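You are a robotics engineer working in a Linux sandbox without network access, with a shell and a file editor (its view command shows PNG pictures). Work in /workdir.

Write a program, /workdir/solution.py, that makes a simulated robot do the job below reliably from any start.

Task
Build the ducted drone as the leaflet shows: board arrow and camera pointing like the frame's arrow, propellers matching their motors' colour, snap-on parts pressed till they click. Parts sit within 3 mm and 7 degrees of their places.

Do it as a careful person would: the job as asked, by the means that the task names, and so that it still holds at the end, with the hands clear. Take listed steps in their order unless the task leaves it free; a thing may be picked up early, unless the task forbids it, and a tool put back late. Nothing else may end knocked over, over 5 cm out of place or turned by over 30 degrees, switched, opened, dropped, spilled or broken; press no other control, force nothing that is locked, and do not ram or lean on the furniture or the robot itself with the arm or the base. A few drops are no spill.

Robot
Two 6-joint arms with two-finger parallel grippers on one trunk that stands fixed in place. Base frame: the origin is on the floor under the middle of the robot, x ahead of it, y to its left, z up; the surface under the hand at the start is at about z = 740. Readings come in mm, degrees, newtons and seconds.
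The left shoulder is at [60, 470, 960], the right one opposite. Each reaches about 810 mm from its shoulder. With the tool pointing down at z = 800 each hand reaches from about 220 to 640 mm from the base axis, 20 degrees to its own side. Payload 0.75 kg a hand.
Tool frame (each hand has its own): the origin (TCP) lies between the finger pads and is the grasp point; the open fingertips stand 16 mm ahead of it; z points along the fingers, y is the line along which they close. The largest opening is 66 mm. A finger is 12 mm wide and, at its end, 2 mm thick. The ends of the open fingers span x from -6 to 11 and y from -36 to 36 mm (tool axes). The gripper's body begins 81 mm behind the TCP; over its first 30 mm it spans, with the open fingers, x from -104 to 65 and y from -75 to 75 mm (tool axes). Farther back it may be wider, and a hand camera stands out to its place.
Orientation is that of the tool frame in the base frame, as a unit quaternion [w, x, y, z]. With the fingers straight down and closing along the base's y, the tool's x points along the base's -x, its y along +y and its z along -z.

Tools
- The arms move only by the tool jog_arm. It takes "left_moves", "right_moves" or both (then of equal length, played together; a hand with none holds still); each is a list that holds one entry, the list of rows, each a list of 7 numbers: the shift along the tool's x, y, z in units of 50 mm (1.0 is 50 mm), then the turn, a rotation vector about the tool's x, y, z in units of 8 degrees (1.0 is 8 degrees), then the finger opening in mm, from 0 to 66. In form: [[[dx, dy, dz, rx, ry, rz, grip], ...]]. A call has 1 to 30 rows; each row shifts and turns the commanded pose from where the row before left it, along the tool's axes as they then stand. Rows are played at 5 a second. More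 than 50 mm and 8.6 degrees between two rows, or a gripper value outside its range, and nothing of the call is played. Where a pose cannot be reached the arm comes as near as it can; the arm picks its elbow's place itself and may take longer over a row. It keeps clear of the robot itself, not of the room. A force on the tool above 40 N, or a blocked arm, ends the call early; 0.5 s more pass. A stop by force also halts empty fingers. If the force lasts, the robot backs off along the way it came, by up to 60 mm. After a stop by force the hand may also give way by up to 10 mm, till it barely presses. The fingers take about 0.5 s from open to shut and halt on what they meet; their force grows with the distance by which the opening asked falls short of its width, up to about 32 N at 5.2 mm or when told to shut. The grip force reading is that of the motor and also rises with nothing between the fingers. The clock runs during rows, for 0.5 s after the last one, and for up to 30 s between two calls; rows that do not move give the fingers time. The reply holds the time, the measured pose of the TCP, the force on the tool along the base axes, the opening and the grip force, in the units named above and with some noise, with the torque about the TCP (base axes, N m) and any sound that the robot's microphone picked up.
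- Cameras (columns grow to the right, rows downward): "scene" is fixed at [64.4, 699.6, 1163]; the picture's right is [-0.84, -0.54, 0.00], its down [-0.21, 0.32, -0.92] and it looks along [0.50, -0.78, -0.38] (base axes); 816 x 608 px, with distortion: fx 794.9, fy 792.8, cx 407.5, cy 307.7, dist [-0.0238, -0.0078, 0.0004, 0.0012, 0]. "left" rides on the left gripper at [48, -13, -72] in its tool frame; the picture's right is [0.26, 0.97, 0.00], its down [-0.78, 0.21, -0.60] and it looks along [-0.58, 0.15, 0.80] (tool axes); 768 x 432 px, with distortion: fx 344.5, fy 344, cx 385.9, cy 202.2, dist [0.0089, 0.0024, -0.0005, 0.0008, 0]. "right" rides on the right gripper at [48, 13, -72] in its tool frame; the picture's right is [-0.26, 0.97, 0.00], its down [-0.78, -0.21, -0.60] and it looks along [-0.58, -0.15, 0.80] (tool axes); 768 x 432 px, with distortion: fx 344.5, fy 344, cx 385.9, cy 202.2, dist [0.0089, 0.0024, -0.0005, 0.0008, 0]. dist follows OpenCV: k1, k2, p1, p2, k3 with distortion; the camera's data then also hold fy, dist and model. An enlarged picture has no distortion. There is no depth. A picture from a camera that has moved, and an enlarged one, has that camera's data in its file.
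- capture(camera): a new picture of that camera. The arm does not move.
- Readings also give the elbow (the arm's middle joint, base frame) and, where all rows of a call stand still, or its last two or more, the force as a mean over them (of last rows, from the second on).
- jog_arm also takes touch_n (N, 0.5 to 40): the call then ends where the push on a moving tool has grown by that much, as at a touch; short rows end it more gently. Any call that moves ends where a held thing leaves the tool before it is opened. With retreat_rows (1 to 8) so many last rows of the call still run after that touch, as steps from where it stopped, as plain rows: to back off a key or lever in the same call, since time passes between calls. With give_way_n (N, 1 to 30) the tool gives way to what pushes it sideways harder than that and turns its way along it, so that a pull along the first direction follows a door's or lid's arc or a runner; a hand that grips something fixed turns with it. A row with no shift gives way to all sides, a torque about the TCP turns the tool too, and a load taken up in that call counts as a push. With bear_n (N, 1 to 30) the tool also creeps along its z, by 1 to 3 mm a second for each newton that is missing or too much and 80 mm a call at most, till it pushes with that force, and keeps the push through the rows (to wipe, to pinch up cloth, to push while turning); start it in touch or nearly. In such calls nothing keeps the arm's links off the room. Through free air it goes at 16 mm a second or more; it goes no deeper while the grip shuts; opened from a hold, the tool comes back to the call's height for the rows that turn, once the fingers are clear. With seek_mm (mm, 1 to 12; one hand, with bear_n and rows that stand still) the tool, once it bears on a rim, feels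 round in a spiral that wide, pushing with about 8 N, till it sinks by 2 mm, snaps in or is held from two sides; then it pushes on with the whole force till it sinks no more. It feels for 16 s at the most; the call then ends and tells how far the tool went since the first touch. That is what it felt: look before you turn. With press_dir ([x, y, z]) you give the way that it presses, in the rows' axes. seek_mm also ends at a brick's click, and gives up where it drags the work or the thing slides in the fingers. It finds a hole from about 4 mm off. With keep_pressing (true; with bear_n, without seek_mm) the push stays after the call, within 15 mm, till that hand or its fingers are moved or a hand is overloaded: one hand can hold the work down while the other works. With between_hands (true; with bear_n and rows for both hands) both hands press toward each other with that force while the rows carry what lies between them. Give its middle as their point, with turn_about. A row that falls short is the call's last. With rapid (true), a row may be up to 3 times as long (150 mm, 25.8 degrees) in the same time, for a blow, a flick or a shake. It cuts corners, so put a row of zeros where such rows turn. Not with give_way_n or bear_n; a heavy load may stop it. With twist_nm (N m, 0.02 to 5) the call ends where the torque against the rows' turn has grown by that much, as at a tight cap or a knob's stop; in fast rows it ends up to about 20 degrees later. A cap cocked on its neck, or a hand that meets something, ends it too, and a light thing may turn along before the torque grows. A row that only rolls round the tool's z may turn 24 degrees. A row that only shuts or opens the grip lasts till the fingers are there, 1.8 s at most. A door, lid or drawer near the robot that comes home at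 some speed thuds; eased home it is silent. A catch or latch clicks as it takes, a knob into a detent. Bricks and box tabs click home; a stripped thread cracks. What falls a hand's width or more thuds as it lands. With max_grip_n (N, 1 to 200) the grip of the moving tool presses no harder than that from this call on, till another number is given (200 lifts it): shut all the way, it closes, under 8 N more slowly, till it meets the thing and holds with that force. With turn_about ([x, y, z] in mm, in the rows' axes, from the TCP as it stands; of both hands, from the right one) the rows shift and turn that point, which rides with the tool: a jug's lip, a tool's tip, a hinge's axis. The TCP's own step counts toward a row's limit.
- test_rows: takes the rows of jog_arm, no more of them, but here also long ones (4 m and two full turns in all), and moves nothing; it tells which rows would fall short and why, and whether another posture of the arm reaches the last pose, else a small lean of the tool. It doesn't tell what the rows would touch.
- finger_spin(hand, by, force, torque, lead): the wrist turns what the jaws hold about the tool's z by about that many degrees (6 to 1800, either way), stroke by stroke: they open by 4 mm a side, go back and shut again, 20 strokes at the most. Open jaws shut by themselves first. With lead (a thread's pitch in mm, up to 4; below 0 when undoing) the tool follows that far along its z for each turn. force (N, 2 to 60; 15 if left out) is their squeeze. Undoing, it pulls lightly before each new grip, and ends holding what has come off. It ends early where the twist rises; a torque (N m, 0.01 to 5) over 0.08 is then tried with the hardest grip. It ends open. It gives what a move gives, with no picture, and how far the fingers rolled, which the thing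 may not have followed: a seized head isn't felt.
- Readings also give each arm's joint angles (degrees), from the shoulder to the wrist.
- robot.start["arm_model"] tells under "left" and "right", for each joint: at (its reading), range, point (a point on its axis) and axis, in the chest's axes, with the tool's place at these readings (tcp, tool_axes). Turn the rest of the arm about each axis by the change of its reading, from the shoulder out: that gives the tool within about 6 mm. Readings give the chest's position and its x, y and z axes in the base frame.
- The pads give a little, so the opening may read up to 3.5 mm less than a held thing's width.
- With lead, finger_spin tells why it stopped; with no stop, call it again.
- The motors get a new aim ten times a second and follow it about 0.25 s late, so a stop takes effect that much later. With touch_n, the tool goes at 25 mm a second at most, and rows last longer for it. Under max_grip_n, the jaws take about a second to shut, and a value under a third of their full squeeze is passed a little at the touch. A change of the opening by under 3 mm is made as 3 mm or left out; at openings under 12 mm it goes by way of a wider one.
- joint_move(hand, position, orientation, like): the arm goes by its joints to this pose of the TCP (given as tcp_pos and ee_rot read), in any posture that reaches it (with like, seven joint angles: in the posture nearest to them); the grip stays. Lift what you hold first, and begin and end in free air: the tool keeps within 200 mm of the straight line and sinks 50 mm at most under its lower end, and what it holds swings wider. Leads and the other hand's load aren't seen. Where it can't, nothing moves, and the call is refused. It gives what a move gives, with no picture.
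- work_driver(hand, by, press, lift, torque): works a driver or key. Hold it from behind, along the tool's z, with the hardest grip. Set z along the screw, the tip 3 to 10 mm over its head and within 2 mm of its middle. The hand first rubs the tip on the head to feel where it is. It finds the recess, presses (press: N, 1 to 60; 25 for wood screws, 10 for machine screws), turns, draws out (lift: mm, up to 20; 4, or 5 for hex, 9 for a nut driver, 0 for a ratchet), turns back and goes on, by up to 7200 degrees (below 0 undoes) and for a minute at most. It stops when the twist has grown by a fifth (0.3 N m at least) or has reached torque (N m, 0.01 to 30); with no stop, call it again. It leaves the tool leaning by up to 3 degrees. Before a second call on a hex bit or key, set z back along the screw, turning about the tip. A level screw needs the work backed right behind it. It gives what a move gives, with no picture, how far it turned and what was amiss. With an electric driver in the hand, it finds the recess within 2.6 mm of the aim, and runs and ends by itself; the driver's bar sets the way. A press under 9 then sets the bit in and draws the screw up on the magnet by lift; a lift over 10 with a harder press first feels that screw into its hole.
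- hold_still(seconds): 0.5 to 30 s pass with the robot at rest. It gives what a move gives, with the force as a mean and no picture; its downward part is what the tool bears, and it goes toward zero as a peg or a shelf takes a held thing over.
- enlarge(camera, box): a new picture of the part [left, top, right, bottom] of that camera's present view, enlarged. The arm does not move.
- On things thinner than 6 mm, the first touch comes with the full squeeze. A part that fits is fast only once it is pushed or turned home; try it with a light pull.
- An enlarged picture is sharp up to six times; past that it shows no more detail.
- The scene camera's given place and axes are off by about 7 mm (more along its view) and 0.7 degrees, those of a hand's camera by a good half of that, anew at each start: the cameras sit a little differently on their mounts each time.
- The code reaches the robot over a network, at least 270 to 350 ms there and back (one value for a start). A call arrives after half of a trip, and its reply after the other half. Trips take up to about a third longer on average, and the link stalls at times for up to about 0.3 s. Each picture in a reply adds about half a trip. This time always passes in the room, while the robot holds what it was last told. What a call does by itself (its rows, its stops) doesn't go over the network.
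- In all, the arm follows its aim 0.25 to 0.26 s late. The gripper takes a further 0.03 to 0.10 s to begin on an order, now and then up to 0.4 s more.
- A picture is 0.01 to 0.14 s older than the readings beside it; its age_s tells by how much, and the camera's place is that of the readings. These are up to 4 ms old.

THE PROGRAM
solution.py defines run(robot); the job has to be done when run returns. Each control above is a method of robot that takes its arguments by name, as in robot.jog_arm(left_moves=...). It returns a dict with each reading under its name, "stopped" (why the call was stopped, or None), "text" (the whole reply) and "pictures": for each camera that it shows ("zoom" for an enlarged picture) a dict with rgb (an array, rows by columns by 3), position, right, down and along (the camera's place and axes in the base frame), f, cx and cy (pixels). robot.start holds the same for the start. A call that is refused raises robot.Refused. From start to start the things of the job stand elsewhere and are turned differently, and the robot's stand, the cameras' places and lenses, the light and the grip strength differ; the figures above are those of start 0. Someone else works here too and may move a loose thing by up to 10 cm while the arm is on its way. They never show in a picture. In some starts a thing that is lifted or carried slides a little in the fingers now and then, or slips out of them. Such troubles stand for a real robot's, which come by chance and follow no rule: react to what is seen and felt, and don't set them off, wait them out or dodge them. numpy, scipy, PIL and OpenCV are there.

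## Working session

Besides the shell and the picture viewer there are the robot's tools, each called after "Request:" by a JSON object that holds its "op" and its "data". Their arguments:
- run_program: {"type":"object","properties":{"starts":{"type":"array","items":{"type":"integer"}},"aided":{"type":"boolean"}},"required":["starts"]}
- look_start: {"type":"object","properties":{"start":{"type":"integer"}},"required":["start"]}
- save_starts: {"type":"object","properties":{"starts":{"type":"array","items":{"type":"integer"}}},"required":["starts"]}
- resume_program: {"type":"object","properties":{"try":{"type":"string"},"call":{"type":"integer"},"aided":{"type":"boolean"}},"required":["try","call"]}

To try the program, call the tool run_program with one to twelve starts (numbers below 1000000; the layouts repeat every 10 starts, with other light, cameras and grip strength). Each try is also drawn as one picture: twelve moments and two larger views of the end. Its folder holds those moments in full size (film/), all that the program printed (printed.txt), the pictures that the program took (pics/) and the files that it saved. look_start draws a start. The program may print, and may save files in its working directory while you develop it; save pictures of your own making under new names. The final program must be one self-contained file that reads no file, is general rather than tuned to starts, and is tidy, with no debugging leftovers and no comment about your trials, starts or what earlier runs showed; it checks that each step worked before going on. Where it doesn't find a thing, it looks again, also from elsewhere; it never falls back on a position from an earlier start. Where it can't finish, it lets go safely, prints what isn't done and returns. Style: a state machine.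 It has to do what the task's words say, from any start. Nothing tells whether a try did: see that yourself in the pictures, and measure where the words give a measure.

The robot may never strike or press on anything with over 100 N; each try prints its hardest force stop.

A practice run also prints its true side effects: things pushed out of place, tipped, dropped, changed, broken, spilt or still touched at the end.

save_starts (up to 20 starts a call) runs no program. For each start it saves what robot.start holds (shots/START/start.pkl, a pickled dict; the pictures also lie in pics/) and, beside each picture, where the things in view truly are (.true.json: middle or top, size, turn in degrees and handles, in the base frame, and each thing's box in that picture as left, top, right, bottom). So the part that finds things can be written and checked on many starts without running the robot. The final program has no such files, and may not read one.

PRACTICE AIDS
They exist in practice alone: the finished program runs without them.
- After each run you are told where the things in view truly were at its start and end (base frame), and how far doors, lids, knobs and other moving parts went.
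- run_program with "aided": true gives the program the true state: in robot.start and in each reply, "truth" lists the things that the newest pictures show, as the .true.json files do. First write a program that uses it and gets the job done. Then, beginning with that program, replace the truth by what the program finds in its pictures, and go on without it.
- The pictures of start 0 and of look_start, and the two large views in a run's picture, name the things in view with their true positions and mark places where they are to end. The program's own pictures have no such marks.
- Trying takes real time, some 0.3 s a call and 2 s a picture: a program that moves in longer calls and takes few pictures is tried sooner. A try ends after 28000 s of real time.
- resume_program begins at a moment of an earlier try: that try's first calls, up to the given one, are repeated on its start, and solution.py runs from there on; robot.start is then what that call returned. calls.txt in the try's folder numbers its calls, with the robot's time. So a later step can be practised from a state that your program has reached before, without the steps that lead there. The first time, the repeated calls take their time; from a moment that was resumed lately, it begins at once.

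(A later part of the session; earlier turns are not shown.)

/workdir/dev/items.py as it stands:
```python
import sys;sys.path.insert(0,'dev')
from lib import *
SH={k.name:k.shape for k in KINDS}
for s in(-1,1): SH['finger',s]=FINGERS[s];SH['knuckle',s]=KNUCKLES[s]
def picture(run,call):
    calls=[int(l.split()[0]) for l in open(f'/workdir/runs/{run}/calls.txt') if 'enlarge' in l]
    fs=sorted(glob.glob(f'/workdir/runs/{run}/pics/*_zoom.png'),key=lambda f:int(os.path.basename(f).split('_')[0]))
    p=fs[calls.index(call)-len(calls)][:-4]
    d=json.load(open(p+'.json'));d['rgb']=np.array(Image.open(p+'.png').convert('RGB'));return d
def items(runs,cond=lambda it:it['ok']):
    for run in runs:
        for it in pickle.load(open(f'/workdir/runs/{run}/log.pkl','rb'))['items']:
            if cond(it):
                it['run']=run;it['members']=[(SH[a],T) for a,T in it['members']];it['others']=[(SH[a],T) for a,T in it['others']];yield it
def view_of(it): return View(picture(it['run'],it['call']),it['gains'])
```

```bash
cd /workdir; cat dev/tune2.py; grep -h "antenna" runs/018*/log.txt runs/017*/log.txt | grep -E "ok|FAIL" | grep -v "span=10 " | sed -E 's/.*antenna //; s/ span.*//' | tr '\n' ';' | cut -c1-2500
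```

```text
# joint bundle adjustment of all model literals and seat heights on pipeline pictures
import sys,re;sys.path.insert(0,'dev')
from items import *
import lib
FN={'frame':'frame_shape','flight board':'board_shape','canopy':'canopy_shape','battery':'battery_shape','duct':'duct_shape','orange propeller':'propeller_shape','green propeller':'propeller_shape','antenna':'antenna_shape'}
NAME={id(k.shape):k.name for k in KINDS}
SEATS=leaflet()
def tune(its,reaches=(12,8,6,4,3),sig=1.0,write=True,fixed=()):
    src=open('src/c_models.py').read();toks=[];span={}
    for fn in dict.fromkeys(FN.values()):
        m=re.search(r'def %s\(.*?return s.done\(\)\n'%fn,src,re.S);i0=len(toks)
        if fn not in fixed: toks+=[(m.start()+t.start(),m.start()+t.end()) for t in re.finditer(r'(?<![\d.])\d+\.\d\d(?!\d)',m.group(0)) if t.group(0)!='0.05']
        span[fn]=(m.start(),m.end(),i0,len(toks))
    zs=[f for f in span if f!='frame_shape'];nt=len(toks)
    x0=np.array([float(src[a:b]) for a,b in toks]+[next(s.place[2,3] for s in SEATS if FN[s.kind.name]==f) for f in zs]);x=x0.copy();n=len(x)
    def text(x,fmt,lo=0,hi=len(src)):
        o='';p=lo
        for (a,b),v in sorted(zip(toks,x)):
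            if lo<=a<hi: o+=src[p:a]+fmt%v;p=b
        return o+src[p:hi]
    def build(x,name):
        g=dict(vars(lib));exec(text(x,'(%.6f)',*span[FN[name]][:2]),g);return g[FN[name]](*([name.split()[0]] if 'prop' in name else []))
    for it in its: it['view']=view_of(it);it['view'].rgb=it['view'].rgb.astype(np.float32)
    for reach in reaches:
        S={k:build(x,k) for k in FN};D={k:np.array([(build(x+.01*np.eye(n)[i],k).points-S[k].points)/.01 for i in range(*span[FN[k]][2:])]) for k in FN}
        for it in its:
            v,T=it['view'],it['pose'];mem=[]
            for j,(name,M) in enumerate(it['group']):
                if j: M=M.copy();M[2,3]=x[nt+zs.index(FN[name])]
                mem.append((name,M))
            o=Outline(v,[(S[k],T@M) for k,M in mem],it['others'],it['up'],3.0);it['o']=o
            it['pl'],it['me']=o.search(v,reach);it['loc']=carry(inverse(T),o.points);dl=np.zeros((n,len(o.points),3),np.float32)
            for j,(name,M) in enumerate(mem):
                k=np.flatnonzero(o.body==j);e=S[name].edges[o.edge[k]];d=D[name];lo,hi=span[FN[name]][2:]
                if hi>lo: dl[lo:hi,k]=(d[:,e[:,0]]*(1-o.share[k,None])+d[:,e[:,1]]*o.share[k,None])@M[:3,:3].T
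                if j: dl[nt+zs.index(FN[name]),k]=UP
            it['dl']=dl
        xs=x.copy()
        for width in np.geomspace(reach/1.5,max(reach/5,.8),5):
            S0=np.r_[[sig]*nt,[.02]*(n-nt)];H=np.diag(1/S0**2);b=(x0-x)/S0**2
            for it in its:
                v,T,o=it['view'],it['pose'],it['o']
                pts=carry(T,it['loc']+np.tensordot(x-xs,it['dl'],1))
                mv=((v.project(pts)-o.pixels)*o.across).sum(1);w,off=matches(it['pl'],it['me'],mv,width)
                J=o.jacobian(v,pts);A=np.einsum('pj,kpj->pk',J@T[:3,:3],it['dl']);B=np.c_[J,np.cross(pts-T[:3,3],J)];w=w/(2*width)**2*.3
                P=np.linalg.inv(it['cov']+spread(3,1));C=np.linalg.inv(B.T@(B*w[:,None])+P);E=A.T@(B*w[:,None]);g=B.T@(w*off)+P@gap(it['prior'],T)
                H+=A.T@(A*w[:,None])-E@C@E.T;b+=A.T@(w*off)-E@C@g;it['back']=C,E,g
                it['hits']=(it['me']*(np.abs(it['pl']-mv[:,None])<1.5)).max(1)
            d=np.linalg.solve(H,b);x+=d
            for it in its: C,E,g=it['back'];it['pose']=nudged(it['pose'],C@(g-E.T@d))
    sd=np.sqrt(np.diag(np.linalg.inv(H)))
    for fn,(a,b,lo,hi) in span.items(): print(fn,' '.join(f'{x0[i]:.2f}>{x[i]:.2f}'+(f'({sd[i]:.1f})' if sd[i]>.2 else '') for i in range(lo,hi) if abs(x[i]-x0[i])>.08))
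    print('seats',' '.join(f'{f[:-6]} {x0[nt+i]:.2f}>{x[nt+i]:.2f}({sd[nt+i]:.2f})' for i,f in enumerate(zs)))
    for k in FN:
        q=[(it['hits'].mean(),(it['pose'][:3,3]-it['prior'][:3,3])@it['up']) for it in its if it['group'][0][0]==k]
        if q: print(k,len(q),'q,dz',np.mean(q,0),'minq',np.min(q,0)[0].round(2))
    if write: open('src/c_models.py','w').write(text(x,'%.2f').replace('--',''))
def collect(runs,every=3):
    out=[]
    for run in runs:
        last=None;cnt={}
        for it in items([run],lambda it:True):
            names=[NAME[id(s)] for s,_ in it['members']];it['group']=list(zip(names,[T for _,T in it['members']]));it['prior']=it['guess']
            if it['kind']=='frame' and it['ok']: last=it
            if not it['ok'] or it['pose'][2,3]>260: continue
            if it['where']=='on':
                # the part just seated, together with the frame as just seen from the same place
                if last is None or it['n']-last['n']>2: continue
                M=inverse(last['pose'])@it['pose'];seat=min((s for s in SEATS if s.kind.name==it['kind']),key=lambda s:norm(s.place[:2,3]-M[:2,3]))
                if norm(seat.place[:2,3]-M[:2,3])>2.2 or M[2,3]>seat.place[2,3]+4.5: continue
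                it['group']=last['group']+[(it['kind'],seat.place@level(0,0,0,yaw_of(M)))];it['pose']=it['prior']=last['pose'];it['cov']=last['cov'];it['others']=last['others'][:4];out.append(it)
            else:
                cnt[it['kind']]=cnt.get(it['kind'],0)+1
                if cnt[it['kind']]%every==0 or it['kind'] in('flight board','canopy','battery','antenna'): out.append(it)
    return out
if __name__=='__main__':
    its=collect(sys.argv[1:]);print(len(its));tune(its)
    sel=[it for it in its if it['where']=='on'][2::3][:6];ims=[]
    for it in sel:
        class F: outline=it['o'];hits=it['hits']
        ims.append(draw(it['view'],[F]))
    montage(ims,'/tmp/a.png',2)
table ok 0.84/0.85/0.85] n=287;table ok 0.83/0.84/0.83] n=303;table ok 0.84/0.84/0.85] n=306;table ok 0.81] n=470;table ok 0.55] n=347;table ok 0.46/0.46/0.48] n=271;table ok 0.44] n=466;hand ok 0.49] n=404;hand ok 0.47] n=403;on ok 0.68] n=407;on ok 0.82] n=243;table ok 0.86/0.86] n=72;table ok 0.77/0.78/0.78] n=273;table ok 0.72] n=478;table ok 0.61] n=315;table ok 0.59/0.60/0.59] n=233;table ok 0.60] n=486;hand ok 0.48] n=444;table ok 0.59/0.60/0.58] n=159;table ok 0.51/0.50/0.49] n=238;table ok 0.48] n=474;hand ok 0.48] n=429;hand ok 0.47] n=438;on ok 0.67] n=392;on ok 0.78] n=248;table ok 0.83/0.83/0.83] n=196;table ok 0.82/0.82/0.82] n=266;table ok 0.78] n=480;hand ok 0.61] n=419;table ok 0.72/0.70/0.71] n=185;table ok 0.49/0.50/0.50] n=249;table ok 0.53] n=490;hand FAIL 0.27] n=405;hand ok 0.55/0.30/0.14] n=327;hand ok 0.55] n=401;on ok 0.71] n=410;on ok 0.82] n=244;table ok 0.83/0.83/0.83] n=275;table ok 0.80] n=461;hand ok 0.68] n=402;table ok 0.77/0.77/0.78] n=179;table ok 0.50/0.49/0.49] n=243;table ok 0.48] n=484;hand ok 0.52] n=439;hand ok 0.51] n=439;on ok 0.67] n=412;on ok 0.79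] n=252;table FAIL 0.01] n=481;table ok 0.82/0.80/0.82] n=297;table ok 0.72] n=482;hand ok 0.52] n=447;table ok 0.55] n=480;table FAIL 0.01] n=479;table ok 0.47/0.47/0.48] n=278;table ok 0.48] n=484;hand ok 0.54] n=457;hand ok 0.55] n=457;hand ok 0.55] n=453;hand ok 0.55] n=452;on ok 0.69] n=395;table ok 0.84] n=449;table ok 0.83] n=458;hand ok 0.65] n=386;table ok 0.72] n=457;table FAIL 0.01] n=483;table FAIL 0.23/0.22/0.22] n=298;table ok 0.46] n=483;table ok 0.47] n=480;hand ok 0.51] n=404;hand ok 0.53] n=401;on ok 0.68] n=381;table FAIL 0.03] n=471;table ok 0.81/0.81/0.82] n=305;table ok 0.81] n=461;hand ok 0.67] n=419;table ok 0.73] n=460;table ok 0.49] n=478;table ok 0.50] n=483;hand ok 0.54] n=448;hand ok 0.55] n=448;on ok 0.70] n=390;
```

```bash
cd /workdir; ls; wc -l src/*.py; cat src/i_bench.py
```

```text
dev
lay.py
mont.py
pics
runs
shots
solution.py
src
start0
    97 src/a_geometry.py
    81 src/b_shape.py
   150 src/c_models.py
   251 src/d_vision.py
    47 src/e_belief.py
   155 src/f_arm.py
   230 src/g_parts.py
    92 src/h_hand.py
   294 src/i_bench.py
   162 src/j_plan.py
   528 src/k_job.py
  2087 total
# ---------------------------------------------------------------- finding and following the parts

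CORNER, EXTENT, CELL = np.array([150.0, -650.0]), (360, 560), 2.0  # the top view of the bench, x by y
SEEN = 0.42  # the least quality of a fit that counts as a sighting


def cell_places(height):
    x, y = np.meshgrid(*(CORNER[k] + CELL * np.arange(EXTENT[k]) for k in (0, 1)), indexing="ij")
    return np.stack([x, y, np.full(EXTENT, TABLE + height)], -1)


def paint_misfits(view, hidden):
    """For each paint and pixel, how unlikely the one is at the other."""
    colour = tint(view.rgb)
    colour[..., 2] -= np.median(colour[~hidden, 2])
    misfits = []
    for red, blue, red_spread, blue_spread, wall, top, _ in TINTS:
        spreads = np.float32([red_spread + 0.02, blue_spread + 0.02, 0.35])
        misfit = (((colour - np.float32([red, blue, wall + top / 2])) / spreads) ** 2).sum(-1)
        misfits.append(misfit + np.log(spreads.prod()))
    return np.array(misfits)


def ring_response(brightness, clear, radius):
    """How much of a circle round each cell is lined by edges."""
    dx, dy = (cv2.Sobel(brightness, cv2.CV_32F, *order) / 8 * clear for order in ((0, 1), (1, 0)))
    strength = dx ** 2 + dy ** 2 + 0.015 ** 2
    half = int(radius / CELL) + 4
    x, y = np.mgrid[-half:half + 1, -half:half + 1] * CELL
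    ring = np.exp(-((np.hypot(x, y) - radius) / 3) ** 2)
    ring, angle = ring / ring.sum(), 2 * np.arctan2(y, x)
    return (cv2.filter2D((dx ** 2 - dy ** 2) / strength, -1, ring * np.cos(angle))
            + cv2.filter2D(2 * dx * dy / strength, -1, ring * np.sin(angle)))


def hints(view, camera, paints, hidden, part):
    """Points of the camera's frame where the picture hints at a part, the likeliest first."""
    kind = part.kind
    points = carry(inverse(camera), cell_places(kind.paint_height))
    pixels = view.project(points)
    clear = view.contains(pixels) & (points[..., 2] > 60) & (sample(np.float32(hidden), pixels) == 0)
    responses = []
    if kind is DUCT:
        inner = cv2.erode(np.float32(clear), np.ones((3, 3)))
        responses.append(ring_response(sample(tint(view.rgb)[..., 2], pixels), inner, kind.radius - 1) - 0.2)
    if kind is not DUCT or part.fallen:
        painted = sample(np.float32(paints == PAINTS.index(kind.paint)), pixels) * clear
        responses.append(cv2.GaussianBlur(painted, (0, 0), kind.radius * 0.42 / CELL) - (0.04 if part.fallen else 0.14))
    found = []
    for response in responses:
        peaks = (response >= cv2.dilate(response, np.ones((13, 13)))) & (response > 0) & (norm(points) < 520)
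        found += list(points[peaks][np.argsort(-response[peaks])[:kind.count + 5]])
    if not part.fallen or part.last_place is None:
        return found
    origin = carry(inverse(camera), part.last_place)
    if kind.radius > 40 and origin[2] > 60 and view.contains(view.project(origin), 60):
        found = [origin] + [point for point in found if norm(point - origin) > 20]
    return sorted(found, key=lambda point: norm(point - origin))


def picture_noise(view, T, size):
    """What a fitted pose errs by however sharp the fit is, most of all in the distance that its size tells."""
    along = np.r_[T[:3, 3] * (0.003 + 0.6 * T[2, 3] / (view.f * size)), 0, 0, 0]
    return spread(0.06, 0.15) + np.outer(along, along)


class Bench:
    """The hands, the parts that they have found, and those that they have yet to find."""

    def __init__(self, robot):
        self.belief, self.parts = Belief(), []
        self.lost = [Part(kind, self.belief) for kind in KINDS for _ in range(kind.count)]
        self.left, self.right = (Hand(robot, side, self.belief) for side in ("left", "right"))

    def lose(self, part, fallen=False):
        if part in self.parts:
            T = part.pose()
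            part.last_place = np.r_[T[:2, 3], TABLE + part.kind.paint_height]
            part.oriented, part.fallen = not part.kind.lookalikes, fallen
            part.stand(T)
            self.parts.remove(part)
            self.lost.append(part)

    def find(self, part):
        self.lost.remove(part)
        self.parts.append(part)

    def held_by(self, holder):
        return [part for part in self.parts if part.holder is holder]

    def load(self, hand):
        return [member for part in self.held_by(hand) for member in self.group(part)[0]]

    def group(self, part, without=None):
        """A part with what it holds, and their shapes in its axes."""
        riders = [other for other in self.held_by(part) if other is not without]
        return [part] + riders, [(part.kind.shape, np.eye(4))] + [(other.kind.shape, other.local()) for other in riders]

    def bodies(self, hand, point, reach, without=()):
        """The known parts within reach of a point, in the frame of a hand's camera."""
        world = inverse(hand.camera())
        return [(part.kind.shape, world @ part.pose()) for part in self.parts
                if part not in without and norm(part.place() - point) < reach]

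    def scenery(self, hand, subjects):
        """All that may hide the subjects from a hand's camera."""
        return hand.fingers_in_view() + self.bodies(hand, subjects[0].place(), 200, subjects)

    def track(self, hand, view, part, span=0.0, turns=(np.zeros(3),), without=None):
        """Fit a part and what it holds to a picture and learn from that. True if it was seen.

        With a span, it is first looked for that many mm round its place, in these turns about its holder's axes.
        """
        def in_camera():
            return inverse(hand.camera()) @ part.pose()

        group, members = self.group(part, without)
        others, up, anchor = self.scenery(hand, group), hand.camera()[2, :3], part.anchor
        anchors, guesses = [nudged(anchor, np.r_[0, 0, 0, swing]) for swing in turns], []
        for part.anchor in anchors:
            guesses.append(in_camera())
        depth = guesses[0][2, 3]
        starts = [(0, 0, guesses[0])] if not span else scan(view, members, guesses, others, up, span)[:3]
        best, quality = None, SEEN
        for _, number, start in starts if depth > 40 else []:
            part.anchor = anchors[number]
            guess, slope, before = self.belief.predict(in_camera)
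            before = before + picture_noise(view, guess, part.kind.size)
            fit = Fit(view, members, guess, before, others, up, (int(np.clip(3 * view.f / depth, 8, 24)), 7, 4), start)
            step = gap(fit.pose, guess)
            if fit.quality > quality and fit.count >= 40 and step @ np.linalg.solve(before, step) < 40:
                anchor, quality, best = part.anchor, fit.quality, (slope, step, before, fit.covariance)
        part.anchor = anchor
        if best:
            self.belief.absorb(*best)
        return best is not None

    def uncertainty(self, hand, part):
        """By about how many mm a part may be off from where a hand expects it."""
        return np.sqrt(np.linalg.eigvalsh(self.belief.predict(lambda: inverse(hand.camera()) @ part.pose())[2][:3, :3])[-1])

    def observe(self, hand, part, without=None, wide=False):
        """Take a picture of a part and track it; where that fails, allow for its having been pushed or slid."""
        points = part.kind.shape.points
        if not wide and self.track(hand, hand.picture(carry(part.pose(), points)), part, without=without):
            return True
        if part.holder is hand:
            axis, span = SIDEWAYS, 8
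        else:
            axis, span = UP, min(16 + 2 * self.uncertainty(hand, part), 45)
        part.doubt(span / 2, 8)
        view = hand.picture(carry(part.pose(), points), border=span + 4)
        return self.track(hand, view, part, span, np.outer([0, -10, 10, -20, 20, -30, 30, -40, 40], axis) * DEG, without)

    def orient(self, hand, part):
        """Of the turns in which a part has much the same outline, take the one whose paints are seen, if one is clear."""
        view = hand.picture(carry(part.pose(), part.kind.shape.points))
        pixels = np.mgrid[0:view.width:3, 0:view.height:3].reshape(2, -1).T
        misfits = paint_misfits(view, np.zeros(view.rgb.shape[:2], bool))[:, pixels[:, 1], pixels[:, 0]]
        misfits = np.minimum(misfits - misfits.min(0), 8) / 8
        group, members = self.group(part)
        place, others = inverse(hand.camera()) @ part.pose(), self.scenery(hand, group)
        turns = [level(0, 0, 0, angle * DEG) for angle in (0, *part.kind.lookalikes)]
        paints = [cast(view, [(shape, place @ swing @ T) for shape, T in members] + others, pixels)[2] for swing in turns]
        areas = np.take_along_axis(misfits, np.array(paints), 0).sum(1) * (3 * place[2, 3] / view.f) ** 2
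        print("   votes", part.kind.name, areas - areas.min())
        best, second = np.argsort(areas)[:2]
        if best:
            part.anchor = part.anchor @ turns[best]
            part.doubt(2, 4)
        part.oriented = areas[second] - areas[best] > 12

    def unexplained(self, hand, view):
        """The paints of a picture apart from those of the known parts, and where the hand and its load hide it."""
        hidden, world = np.zeros(view.rgb.shape[:2], np.uint8), inverse(hand.camera())
        for shape, T in hand.fingers_in_view() + [(part.kind.shape, world @ part.pose()) for part in self.load(hand)]:
            hull = cv2.convexHull(np.clip(view.project(carry(T, shape.points)), -3e4, 3e4).astype(np.int32))
            cv2.fillConvexPoly(hidden, hull, 1)
        hidden = cv2.dilate(hidden, np.ones((9, 9))) > 0
        paints = np.where(hidden, GROUND, paint_misfits(view, hidden)[:PAINTS.index("gold")].argmin(0))
        rows, columns = np.mgrid[0:view.height:2, 0:view.width:2]
        known = hand.fingers_in_view() + self.bodies(hand, hand.camera()[:3, 3], 520)
        expected = cast(view, known, np.c_[columns.ravel(), rows.ravel()])[2].reshape(rows.shape)
        expected = np.where(expected == PAINTS.index("gloss"), PAINTS.index("black"), expected)
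        for paint in np.unique(expected):
            mask = cv2.resize(cv2.dilate(np.uint8(expected == paint), np.ones((3, 3))), paints.shape[::-1])
            paints[(paints == paint) & (mask > 0)] = GROUND
        return paints, hidden

    def discover(self, hand):
        """Look for the missing parts in a hand's present view. Gives a fallen one's possible poses, if any are seen."""
        for part in self.held_by(None):
            seen = carry(inverse(hand.camera()), part.place())
            if hand.lens.contains(hand.lens.project(seen), 20) and 60 < seen[2] and self.uncertainty(hand, part) > 6:
                self.observe(hand, part, wide=True)
        view = hand.picture()
        paints, hidden = self.unexplained(hand, view)
        missing = {part.kind: part for part in sorted(self.lost, key=lambda part: part.fallen)}
        points = {kind: hints(view, hand.camera(), paints, hidden, part) for kind, part in missing.items()}
        standing = [(kind, point) for kind in missing if not missing[kind].fallen for point in points[kind]]
        for kind, point in sorted(standing, key=lambda hint: norm(hint[1])):
            part = next((part for part in self.lost if part.kind is kind), None)
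            if part and self.examine(hand, view, part, point):
                self.find(part)
        for kind, part in missing.items():
            suspects = self.suspect(hand, part, points[kind]) if part.fallen else None
            if suspects:
                return part, suspects
        return None

    def taken(self, part, T):
        """Whether another part of the same kind is known to stand where a part would be at a pose."""
        return any(norm(other.place() - T[:3, 3]) < (1.2 * part.kind.radius if part.kind is DUCT else 16)
                   for other in self.parts if other.kind is part.kind)

    def examine(self, hand, view, part, point):
        """Try a standing part where a ray of the picture hints at one. True if a closer look agrees."""
        camera, kind = hand.camera(), part.kind
        part.stand(pose(on_level(camera, point, TABLE + kind.paint_height)))
        if self.taken(part, part.pose()):
            return False
        world, yaws = inverse(camera), kind.yaws(9)
        guesses = [world @ kind.standing(*part.place()[:2], yaw) for yaw in yaws]
        group, members = self.group(part)
        results = scan(view, members, guesses, self.scenery(hand, group), world[:3, 2], 6 + 0.3 * kind.radius)
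        if not results or results[0][0] < 0.25:
            return False
        part.stand(pose(on_level(camera, results[0][2][:3, 3], TABLE + kind.feet)))
        if self.taken(part, part.pose()):
            return False
        close = hand.picture(carry(part.pose(), kind.shape.points), border=14)
        return self.track(hand, close, part, 10, yaws[:, None] * UP) and not self.taken(part, part.pose())

    def suspect(self, hand, part, points):
        """The poses in which a fallen part might lie at the first hint that yields any: (quality, pose), the best first."""
        kind, camera = part.kind, hand.camera()
        world, (group, members) = inverse(camera), self.group(part)
        span = 8 + 0.6 * kind.radius
        for point in points[:4]:
            spot = on_level(camera, point, TABLE + 20)
            box = spot + (1.4 * kind.size + span) * np.r_[np.eye(3)[:2], -np.eye(3)[:2]]
            view, known = hand.picture(box), self.bodies(hand, spot, 200, group)
            crowded = any(norm(other.place() - spot) < other.kind.radius + kind.size + 15 for other in self.parts)
            guesses = []
            for rotation, lift in itertools.product(kind.attitudes(), (4, 24) if crowded else (0,)):
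                mark = rotation[:, 2] * kind.paint_height
                place = on_level(camera, point, kind.resting(0, 0, rotation)[2, 3] + mark[2] + lift) - mark
                guesses.append(world @ pose(place, rotation))
            results = scan(view, members, guesses, hand.fingers_in_view(), world[:3, 2], span, 6.5 / np.sqrt(kind.size), known)
            fits = [self.try_pose(hand, view, part, camera @ T, spread(12, 15)) for _, _, T in results[:24]]
            suspects = []
            for quality, T in sorted(fits, key=lambda fit: -fit[0]):
                if quality > 0.3 and not any(kind.alike(T, other) for _, other in suspects):
                    suspects.append((quality, T))
            if suspects and suspects[0][0] > 0.36:
                return suspects[:6]
        return []

    def try_pose(self, hand, view, part, T, doubt, span=0.0):
        """Fit a part to a picture from a pose and learn nothing. Gives a quality, 0 where it cannot rest, and the pose."""
        camera, (group, members) = hand.camera(), self.group(part)
        guess, up = inverse(camera) @ T, camera[2, :3]
        others = hand.fingers_in_view() + self.bodies(hand, T[:3, 3], 150, group)
        start = (scan(view, members, [guess], others, up, span) if span else []) or [(0, 0, guess)]
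        reach = int(np.clip(4 * view.f / max(guess[2, 3], 40), 8, 28))
        fit = Fit(view, members, guess, doubt, others, up, (reach, reach // 2 + 2, 7, 4), start[0][2])
        T = camera @ fit.pose
        beneath = Relief(clouds(other for other in self.parts if other not in group and other.holder is not hand), 6)
        cloud = carry(T, part.kind.cloud)
        rests = cloud[:, 2].min() > TABLE - 6 and beneath.clearance(cloud, 0) < 7 + part.kind.feet
        doubled = any(part.kind.alike(T, other.pose(), 12) for other in self.parts if other.kind is part.kind)
        length = fit.count * 3 * guess[2, 3] / view.f
        return fit.quality * length / (length + 25) * (rests and not doubled), T

    def confirm(self, hand, part, suspects):
        """Look at a fallen part's possible poses from another side, and take the best if that fits here too."""
        kind = part.kind
        view = hand.picture(np.concatenate([carry(T, kind.shape.points) for _, T in suspects[:3]]), border=14)
        trials = [(first, *self.try_pose(hand, view, part, T, spread(6, 6), 12)) for first, T in suspects]
        first, second, T = max(trials, key=lambda trial: trial[0] + trial[1])
        if second < 0.33 or first + second < 0.76:
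            return
        if lean_of(T) < 5 * DEG and abs(T[2, 3] - TABLE - kind.feet) < 3:
            part.stand(T)
        else:
            part.attach(None, T, spread(10, 6))
        if self.track(hand, view, part):
            self.find(part)


def on_level(camera, point, z):
    """Where a camera's ray through a point of its own frame meets a height."""
    ray = camera[:3, :3] @ point
    return camera[:3, 3] + ray * (z - camera[2, 3]) / min(ray[2], -1e-6)
```

```bash
cd /workdir; cat src/k_job.py
```

```text
# ---------------------------------------------------------------- moving with care

def hand_cloud(bench, hand):
    """The gripper and what it carries, in the tool's axes."""
    load = [carry(inverse(hand.pose()), cloud[::4]) for cloud in clouds(bench.load(hand))]
    return np.concatenate([GRIPPER_CLOUD, spread_apart(FINGER_CLOUDS, hand.opening),
                           spread_apart(KNUCKLE_CLOUDS, hand.opening), *load])


def ground(bench, hand):
    """The relief of what a hand does not carry."""
    return Relief(clouds(part for part in bench.parts if part not in bench.load(hand)), 12)


def travel(bench, hand, goal, clearance=10.0, rest=3):
    """Go up, over everything that lies in between and down to a pose."""
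    load, relief, body = bench.load(hand), ground(bench, hand), hand_cloud(bench, hand)
    start, end = hand.pose(), goal
    route = [start] + hand.route(start, end, 15)
    needed = np.array([T[2, 3] + clearance - relief.clearance(carry(T, body), 0) for T in route])
    height = max(needed.max(), min(start[2, 3], end[2, 3]))
    corners = [shifted(T, UP * max(0, height - T[2, 3])) for T in (start, end)]
    commands = [hand.command_for(hand.reading_for(T), 1) for T in corners]
    if corners[0][2, 3] > start[2, 3] + 2:
        checked(hand.climb(UP * (corners[0][2, 3] - start[2, 3]), 10 if load else 20))
    if not hand.command_known:
        hand.anchor(commands[0])
    poses = hand.route(hand.command, commands[1], 22 if load else 35)
    poses += poses[-1:] + hand.route(commands[1], hand.command_for(hand.reading_for(end), -1), 15)
    checked(hand.play(poses, rest))


def viewpoint(bench, hand, point, distance, rolls, flat=0.0):
    """A free pose from which a hand sees a point between its fingertips, or None. flat turns the view toward level."""
    eye, relief, body = hand.mount[:3, 3], ground(bench, hand), hand_cloud(bench, hand)
    outward = turn(UP * hand.bearing(point)) @ -SIDEWAYS
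    for extra, lean, roll in itertools.product((0, 40), (0, 12, 24, -12, 36, -24, -36), rolls):
        sight = eye + (distance + extra) * unit(FINGERTIPS - eye)
        T = hand.posed(point, roll, outward * lean * DEG) @ pose(rotation=turn(-SIDEWAYS * flat)) @ pose(-sight)
        cloud = carry(T, body)
        if (tool_lean(T) < 40 * DEG and hand.reaches(T, 2) and cloud[:, 0].min() > ROBOT_FRONT + 10
                and relief.clearance(cloud, CLUTTER) > 15):
            return T
    return None


# ---------------------------------------------------------------- choosing what to do next

HANDOVER = np.array([320.0, 0.0])  # both hands reach this point with upright fingers
SITE = np.array([410.0, -175.0])  # the right hand reaches all of a drone that stands about here


class Errand:
    """One part to be taken by a hand and put on a seat, or on the table at a pose."""

    def __init__(self, hand, part, grip, seat=None, spot=None):
        self.hand, self.part, self.grip, self.seat, self.spot = hand, part, grip, seat, spot
        self.tries = 0


class Planner:
    """Knows the leaflet and the building site, and gives the next errand."""

    def __init__(self, bench):
        self.bench, self.left, self.right = bench, bench.left, bench.right
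        self.frame = next(part for part in bench.lost if part.kind is FRAME)
        self.seats, self.site = leaflet(), None

    def open_seats(self):
        return [seat for seat in self.seats if seat.part is None]

    def loose(self):
        fitted = [seat.part for seat in self.seats]
        return [part for part in self.bench.parts if part not in fitted and part is not self.frame]

    def on_frame(self, part):
        return inverse(self.frame.pose()) @ part.pose()

    def in_the_way(self, site):
        """The loose parts that lie on the ground of the finished drone."""
        discs = carry(site, [(0, 0, 0)] + [(x, y, 0) for (x, y), _ in MOTORS])
        return [part for part in self.loose()
                if norm((discs - part.middle())[:, :2]).min() < DUCT.radius + part.kind.size + 12]

    def choose_site(self):
        def cost(site):
            return 60 * len(self.in_the_way(site)) + norm(site[:2, 3] - SITE)

        spots = SITE + np.mgrid[-40:81:10, -80:41:10].reshape(2, -1).T
        spots = spots[(self.right.distance(spots) < 478) & (norm(spots - HANDOVER) > 190)]
        return min((FRAME.standing(*spot, self.right.bearing(spot) + np.pi) for spot in spots), key=cost)

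    def frame_placed(self):
        """Whether the frame stands where the right hand can do all that is left."""
        T = self.frame.pose()
        tools = [T @ seat.place @ level(0, 0, 0, seat.swing(seat.grips[0].tool)[0]) @ seat.grips[0].tool
                 for seat in self.open_seats()]
        return (self.frame.standing and norm(T[:2, 3] - HANDOVER) > 170 and norm(T[:2, 3] - SITE) < 130
                and abs(wrap(yaw_of(T) - self.right.bearing(T[:3, 3]) - np.pi)) < 35 * DEG
                and all(self.right.reaches(shifted(tool, z * UP), 0.6) for tool in tools for z in (0, 60))
                and all(carry(tool, GRIPPER_CLOUD)[:, 0].min() > ROBOT_FRONT + 10 for tool in tools))

    def next_errand(self):
        placed = self.frame_placed()
        if placed:
            self.site = self.frame.pose()
        elif self.site is None or self.bench.held_by(self.frame) or norm(self.site[:2, 3] - self.frame.place()[:2]) < 5:
            self.site = self.choose_site()
        blocking, errand = self.in_the_way(self.site), None
        step = [seat for seat in self.open_seats() if seat.step == self.open_seats()[0].step]
        if placed and len(blocking) < 2:
            errand = self.fitting(blocking or self.loose(), step)
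        if not placed and not blocking:
            errand = self.delivery(self.frame)
        parts = blocking or ([part for part in self.loose() if part.kind is step[0].kind] if placed else [self.frame])
        return errand or self.relay(parts) or self.clearing(parts)

    def fitting(self, parts, seats):
        """An errand that brings one of some parts to the first seat of a step, or to one that it lies on already."""
        for part in sorted(parts, key=lambda part: norm(part.place()[:2] - HANDOVER)):
            own = [seat for seat in seats if seat.kind is part.kind]
            near = [seat for seat in own if seat.miss(self.on_frame(part))[0] < 8]
            errand = self.delivery(part, (near or own)[0]) if own else None
            if errand:
                return errand
        return None

    def last_grip(self, room, place, seat):
        """A grip with which the right hand can take a part from a place to its seat, or the frame to the site."""
        if seat:
            return next(room.grips(self.right, place, seat.grips), None)
        return next((grip for grip in itertools.islice(room.grips(self.right, place), 12)
                     if room.allows(self.right, self.site @ grip.tool, grip)), None)

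    def delivery(self, part, seat=None):
        grip = self.last_grip(Room(self.bench, part), part.pose(), seat)
        return grip and Errand(self.right, part, grip, seat, None if seat else self.site)

    def relay(self, parts, keep_out=()):
        """An errand that brings one of these parts to a free spot, if possible one from which it can be delivered."""
        options = sorted(itertools.product((self.left, self.right), parts),
                         key=lambda option: option[0].distance(option[1].place()))
        for hand, part in options:
            room = Room(self.bench, part)
            for grip in itertools.islice(room.grips(hand, part.pose()), 4):
                spot = self.spot_for(hand, room, grip, grip.held, keep_out)
                if spot is not None:
                    return Errand(hand, part, grip, spot=spot)
        return None

    def clearing(self, parts):
        """An errand that takes a neighbour away from one of these parts."""
        def gaps(other):
            return [norm((other.place() - part.place())[:2]) - other.kind.radius - part.kind.radius
                    for part in parts if part is not other] or [np.inf]

        keep_out = [(part.place(), part.kind.radius + 35) for part in parts]
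        for other in sorted(self.loose(), key=lambda other: min(gaps(other))):
            errand = self.relay([other], keep_out) if min(gaps(other)) < 45 else None
            if errand:
                return errand
        return None

    def spot_for(self, hand, room, grip, held, keep_out=()):
        """Where to put a part that sits so in a hand: standing if the hand can lean enough, else as upright as it can."""
        part, kind = room.part, room.part.kind
        seat = next((seat for seat in self.seats if seat.kind is kind), None)
        if seat:
            keep_out = [*keep_out, (self.site[:3, 3], DRONE_RADIUS - 10)] + [(HANDOVER, 45)] * (hand is self.right)
        others = [other for other in self.bench.parts if other is not part and other.holder is not part]
        spots = free_spots(others, kind.size + 18, keep_out)
        if part.standing:
            spots = spots[(self.right.distance(spots) < 555) & (self.right.distance(spots) > 300)]
            aim, leans = HANDOVER if hand is self.left else part.place()[:2], [STEEPEST]
        else:
            spots = spots[(hand.distance(spots) < 520) & (hand.distance(spots) > 330)]
            aim, leans = part.place()[:2], np.array([52, 45, 38, 30, 15]) * DEG
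        spots = spots[np.argsort(norm(spots - aim))]
        spots = spots[:40] if part.standing else spots[:240:6]
        fingers = inverse(held)[:3, 2]
        for lean, spot in itertools.product(leans, spots):
            tilt = turn(unit(np.cross(fingers, -UP)) * max(tool_lean(inverse(held)) - lean, 0))
            now = yaw_of(part.pose() @ pose(rotation=tilt.T)) + hand.bearing(spot) - hand.bearing(part.place())
            sideways = hand.bearing(spot) + np.pi / 2 - np.arctan2(fingers[1], fingers[0])
            yaws = now + np.array([0, 30, -30, 60, -60, 90, -90]) * DEG
            if not part.standing and norm(fingers[:2]) > 0.3:
                yaws = sideways + np.array([0, 180, 30, 150, -30, -150]) * DEG
            for yaw in yaws:
                place = kind.resting(*spot, turn(UP * yaw) @ tilt)
                if (room.allows(hand, place @ inverse(held), grip, 1.5)
                        and (not part.standing or self.last_grip(room, place, seat))):
                    return place
        return None


# ---------------------------------------------------------------- the job

class Job:
    """The state machine. Each state is a method that does one thing, checks it and returns the next state."""

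    PATIENCE = 130  # errands and setbacks, after which the job is given up

    def __init__(self, robot):
        self.bench, self.refused = Bench(robot), robot.Refused
        self.plan, self.left, self.right = Planner(self.bench), self.bench.left, self.bench.right
        self.frame, self.errand, self.active = self.plan.frame, None, None
        self.lookouts, self.suspicion, self.calibrated = [], None, False
        self.effort, self.fruitless, self.inspections = 0, 0, 0

    def run(self, state=None):
        state = state or self.calibrate
        while state:
            try:
                state = state()
            except (Trouble, self.refused, np.linalg.LinAlgError) as trouble:
                print("Setback:", trouble)
                self.effort += 1
                state = self.recover if self.effort < self.PATIENCE + 10 else None
        missing = [seat.kind.name for seat in self.plan.open_seats()]
        print("Not done: " + ", ".join(missing) if missing else "The drone is built.")

    def park(self, hand):
        travel(self.bench, hand, hand.posed(np.array([330, hand.shoulder[1] * 0.85, TABLE + 170])), rest=0)

    def use(self, hand):
        """Only one hand at a time is over the work."""
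        if self.active not in (None, hand):
            self.park(self.active)
        self.active = hand
        return hand

    def look_from(self, hand, point, distance, rolls, flat=0.0):
        """Bring a hand to where it sees a point. False if there is no such place."""
        if not self.bench.held_by(hand):
            hand.opening = OPEN
        T = viewpoint(self.bench, hand, point, distance, rolls, flat)
        if T is not None:
            travel(self.bench, self.use(hand), T)
        return T is not None

    # -- finding the parts

    def calibrate(self):
        for hand in (self.left, self.right):
            for height, roll in ((200, 0), (230, 25), (170, -25)):
                hand.anchor(hand.posed(np.array([330, hand.shoulder[1] * 0.85, TABLE + height]), roll * DEG))
                hand.grip(OPEN)
                if hand.calibrate():
                    break
            else:
                raise Trouble("the fingers were not recognised")
        self.calibrated = True
        return self.search

    def search(self):
        """List the places to look at: first where the missing parts were last, then all the bench, twice."""
        places = [part.last_place for part in self.bench.lost if part.last_place is not None]
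        grid = [(470, y) for y in (-400, -260, -120, 60, 200)] + [(630, y) for y in (200, 60, -260, -400)]
        grid += [(350, y) for y in (-400, -260, -120, 60, 200)]
        self.lookouts = [(place, 230, roll) for roll in (0, 70, -70) for place in places]
        self.lookouts += [(np.array([x, y, TABLE]), 270, roll) for roll in (0, 45) for x, y in grid]
        return self.survey

    def survey(self):
        if not self.bench.lost:
            self.fruitless = 0
            return self.choose
        if not self.lookouts:
            self.fruitless += 1
            print("Not found:", ", ".join(part.kind.name for part in self.bench.lost))
            return self.search if self.fruitless < 2 else self.give_up
        point, distance, roll = self.lookouts.pop(0)
        for part in self.bench.lost:
            part.fallen |= roll != 0
        rolls = (roll + 30 * self.fruitless + np.array([0, 25, -25])) * DEG
        hand = self.left if point[1] > 10 else self.right
        if self.look_from(hand, point, distance, rolls):
            self.suspicion = self.bench.discover(hand)
        return self.confirm if self.suspicion else self.survey

    def confirm(self):
        """Look from a second side at what may be a fallen part."""
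        hand, (part, suspects), self.suspicion = self.active, self.suspicion, None
        roll = hand.attitude(hand.pose())[0]
        rolls = roll - np.sign(roll + 1e-9) * np.array([80, 55, -55, 30]) * DEG
        self.look_from(hand, carry(suspects[0][1], part.kind.middle), 200, rolls)
        self.bench.confirm(hand, part, suspects)
        return self.survey

    def miss(self, part, fallen=False):
        """A part is not where it should be."""
        self.bench.lose(part, fallen or not part.standing)
        return self.search

    def orient(self):
        """Look along a part to tell its front from its back."""
        hand, part = self.errand.hand, self.errand.part
        for swing, flat in ((0, 20), (30, 20), (-30, 20), (0, 0), (90, 10), (180, 10)):
            roll = wrap(hand.bearing(part.place()) - yaw_of(part.pose()), np.pi) + swing * DEG
            if not self.look_from(hand, part.middle(), 160 + 0.5 * part.kind.radius, [wrap(roll)], flat * DEG):
                continue
            if not self.bench.observe(hand, part, wide=True):
                return self.miss(part)
            self.bench.orient(hand, part)
            if part.oriented:
                return self.choose
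        return self.miss(part, fallen=True)

    def choose(self):
        if self.bench.held_by(self.left) + self.bench.held_by(self.right):
            return self.put_away
        for seat, part in itertools.product(self.plan.open_seats(), self.plan.loose()):
            if seat.clicked and part.kind is seat.kind and seat.holds(self.plan.on_frame(part)):
                seat.take(part, self.frame)
        if not self.plan.open_seats():
            return self.inspect
        self.effort += 1
        if self.effort >= self.PATIENCE:
            return self.give_up
        self.errand = self.plan.next_errand()
        if self.errand is None:
            print("No grip was found.")
            return self.give_up
        part = self.errand.part
        return self.orient if not part.oriented and (part.standing or self.errand.seat) else self.approach

    # -- taking a part

    def way_to_grip(self):
        return grasping(self.errand.hand, self.errand.part.pose(), self.errand.grip)

    def approach(self):
        hand, part, grip = self.use(self.errand.hand), self.errand.part, self.errand.grip
        hand.opening = OPEN if part.standing else min(grip.opening + 20, OPEN)
        travel(self.bench, hand, self.way_to_grip().tool(APPROACH))
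        self.way_to_grip().line_up(APPROACH)
        if not self.bench.observe(hand, part, wide=True):
            part.failed_grips.append(grip)
            return self.miss(part)
        return self.grasp if Room(self.bench, part).allows(hand, part.pose() @ grip.tool, grip, 0) else self.choose

    def grasp(self):
        hand, part, grip, seat = self.errand.hand, self.errand.part, self.errand.grip, self.errand.seat
        hand.opening = grip.opening
        part.failed_grips.append(grip)
        self.way_to_grip().line_up(34)
        self.way_to_grip().glide(26)
        if not self.bench.observe(hand, part):
            raise Trouble(f"the {part.kind.name} was lost from sight")
        for _ in range(3):
            if self.way_to_grip().glide(12)[1] < 2.5:
                break
            self.way_to_grip().line_up(28)
        far, aside = self.way_to_grip().glide(0)
        if far > 2.5 or aside > 2.5:
            raise Trouble(f"the fingers did not get down round the {part.kind.name}")
        checked(hand.grip(0))
        if not grip.width - 4.5 < hand.width < grip.width + 2:
            raise Trouble(f"the {part.kind.name} was missed")
        part.failed_grips.clear()
        seated = seat and seat.holds(self.plan.on_frame(part))
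        part.attach(hand, grip.held, spread((1.2, 0.3, 1.2), (2, 3, 3)))
        hand.sounds.clear()
        return self.press if seated else self.carry

    # -- carrying it

    def feels_load(self):
        return self.errand.hand.width > self.errand.grip.width - 4.5

    def look_at_load(self):
        hand, part = self.errand.hand, self.errand.part
        part.doubt(0.4, 1)
        if not self.feels_load() or not self.bench.observe(hand, part):
            raise Trouble(f"the {part.kind.name} is not seen in the hand")

    def look_at_frame(self, doubt=0.3, without=None):
        self.frame.doubt(doubt, 0.7 * doubt)
        if not self.bench.observe(self.right, self.frame, without):
            self.bench.lose(self.frame)
            raise Trouble("the frame is not where it was")

    def way_down(self):
        """The way of the part in the hand to its seat or its spot."""
        hand, part, seat = self.errand.hand, self.errand.part, self.errand.seat
        if not seat:
            return Way(hand, self.errand.spot, part.local(), entry=1)
        swing, _ = seat.swing(inverse(part.local()))
        return Way(hand, self.frame.pose() @ seat.place @ level(0, 0, 0, swing), part.local(), entry=seat.engage)

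    def fits_down(self):
        """Whether the hand can follow the part down, as that now sits in it."""
        return Room(self.bench, self.errand.part).allows(self.errand.hand, self.way_down().tool(3), self.errand.grip, 0)

    def carry(self):
        way = self.way_down()
        self.errand.tries += 1
        if self.errand.tries > 8 or not self.fits_down():
            return self.put_away
        travel(self.bench, way.hand, way.tool(way.entry + 30))
        way.line_up(way.entry + 30)
        self.look_at_load()
        if not self.fits_down():
            return self.put_away
        return self.align if self.errand.seat else self.set_down

    def put_away(self):
        """Take the part in the hand to any free spot, to be gripped afresh."""
        hand, part, grip = self.use(self.errand.hand), self.errand.part, self.errand.grip
        spot = self.plan.spot_for(hand, Room(self.bench, part), grip, part.local())
        if spot is None:
            spot = part.kind.resting(*self.plan.site[:2, 3] + (0, -200), part.pose()[:3, :3])
        self.errand = Errand(hand, part, grip, spot=spot)
        travel(self.bench, hand, self.way_down().tool(30))
        return self.set_down

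    # -- putting it down

    def let_go(self, holder):
        hand, part = self.errand.hand, self.errand.part
        place = part.pose()
        hand.grip(self.errand.grip.opening)
        if holder is not None:
            part.attach(holder, inverse(holder.pose()) @ place, spread(1.5, 2))
        elif lean_of(place) < 8 * DEG:
            part.stand(place)
        else:
            part.attach(None, place, spread(10, 10))
        checked(hand.climb(-APPROACH * hand.pose()[:3, 2]))
        hand.grip(OPEN)

    def set_down(self):
        hand, part = self.errand.hand, self.errand.part
        self.way_down().line_up(14)
        self.way_down().glide(-1)
        self.let_go(None)
        if not part.standing or not self.bench.observe(hand, part, wide=True):
            self.bench.lose(part, fallen=True)
        return self.search

    def align(self):
        seat = self.errand.seat
        self.look_at_frame()
        self.way_down().line_up(seat.engage + 24)
        self.way_down().glide(seat.engage + 13)
        self.look_at_load()
        self.look_at_frame()
        if self.way_down().glide(seat.engage + 2)[1] > 0.9 + 0.1 * self.errand.tries:
            return self.carry
        far, _ = self.way_down().glide(-3, guided=seat.engage - 2)
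        return self.press if far < seat.engage - 2 or self.right.clicked() else self.carry

    def press(self):
        hand, seat, part = self.right, self.errand.seat, self.errand.part
        for _ in range(0 if seat.kind is BOARD else 7):
            if hand.clicked() or norm(hand.reply["right_force"]) > 34 or hand.bear(4, part.local()):
                break
        seat.presses += 1
        hand.play(hand.route(hand.command, hand.command_for(hand.read, 0), 8), 2)
        if not hand.clicked():
            self.look_at_load()
            if self.way_down().standing()[0] > 2.5:
                return self.carry
        self.let_go(self.frame)
        return self.check

    def check(self):
        seat, part = self.errand.seat, self.errand.part
        seat.clicked = self.right.clicked() if self.right.sounds else seat.clicked
        self.look_at_frame(1.5, without=part)
        if not self.bench.observe(self.right, part):
            return self.miss(part)
        print("   seated", part.kind.name, seat.clicked, gap(part.local(), seat.place) / [1, 1, 1, DEG, DEG, DEG])
        if seat.holds(part.local()) and (seat.clicked or seat.kind is BOARD or seat.presses > 2):
            seat.take(part, self.frame)
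        else:
            part.attach(None, part.pose(), spread(2, 2))
            part.oriented = not part.kind.lookalikes
        return self.choose

    # -- setbacks and the end

    def recover(self):
        """Keep what is still in the hand; else free the fingers and draw back."""
        if not self.calibrated or self.active is None:
            return self.search if self.calibrated else self.calibrate
        hand = self.active
        for part in self.bench.held_by(hand):
            if self.feels_load() and "left the tool" not in (hand.reply["stopped"] or ""):
                seen = self.bench.observe(hand, part)
                if seen or hand.width > 4:
                    checked(hand.climb(25 * UP))
                    return self.search if self.bench.lost else self.carry if seen else self.put_away
            self.bench.lose(part, fallen=True)
        if hand.opening < hand.width + 5:
            hand.grip(hand.width + 10)
        checked(hand.climb(-APPROACH * hand.pose()[:3, 2]))
        return self.search

    def inspect(self):
        """See, from one side or another, that every part still sits on its seat. The board is hidden."""
        unseen = [seat for seat in self.plan.seats if seat.kind is not BOARD]
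        self.inspections += 1
        for roll in (0, 80, -80, 140):
            if not unseen or not self.look_from(self.right, self.frame.place() + 25 * UP, 230, [roll * DEG]):
                continue
            self.look_at_frame(2)
            for seat in list(unseen):
                seat.part.doubt(1.5, 3)
                if self.bench.observe(self.right, seat.part) and seat.holds(seat.part.local()):
                    unseen.remove(seat)
                seat.take(seat.part, self.frame)
        for seat in unseen if self.inspections < 3 else ():
            self.bench.lose(seat.part, fallen=True)
            seat.part = None
        return self.search if self.bench.lost else self.finish

    def give_up(self):
        return self.put_away if self.active and self.bench.held_by(self.active) else self.finish

    def finish(self):
        if self.active:
            self.park(self.active)
        return None


def run(robot):
    Job(robot).run()
```

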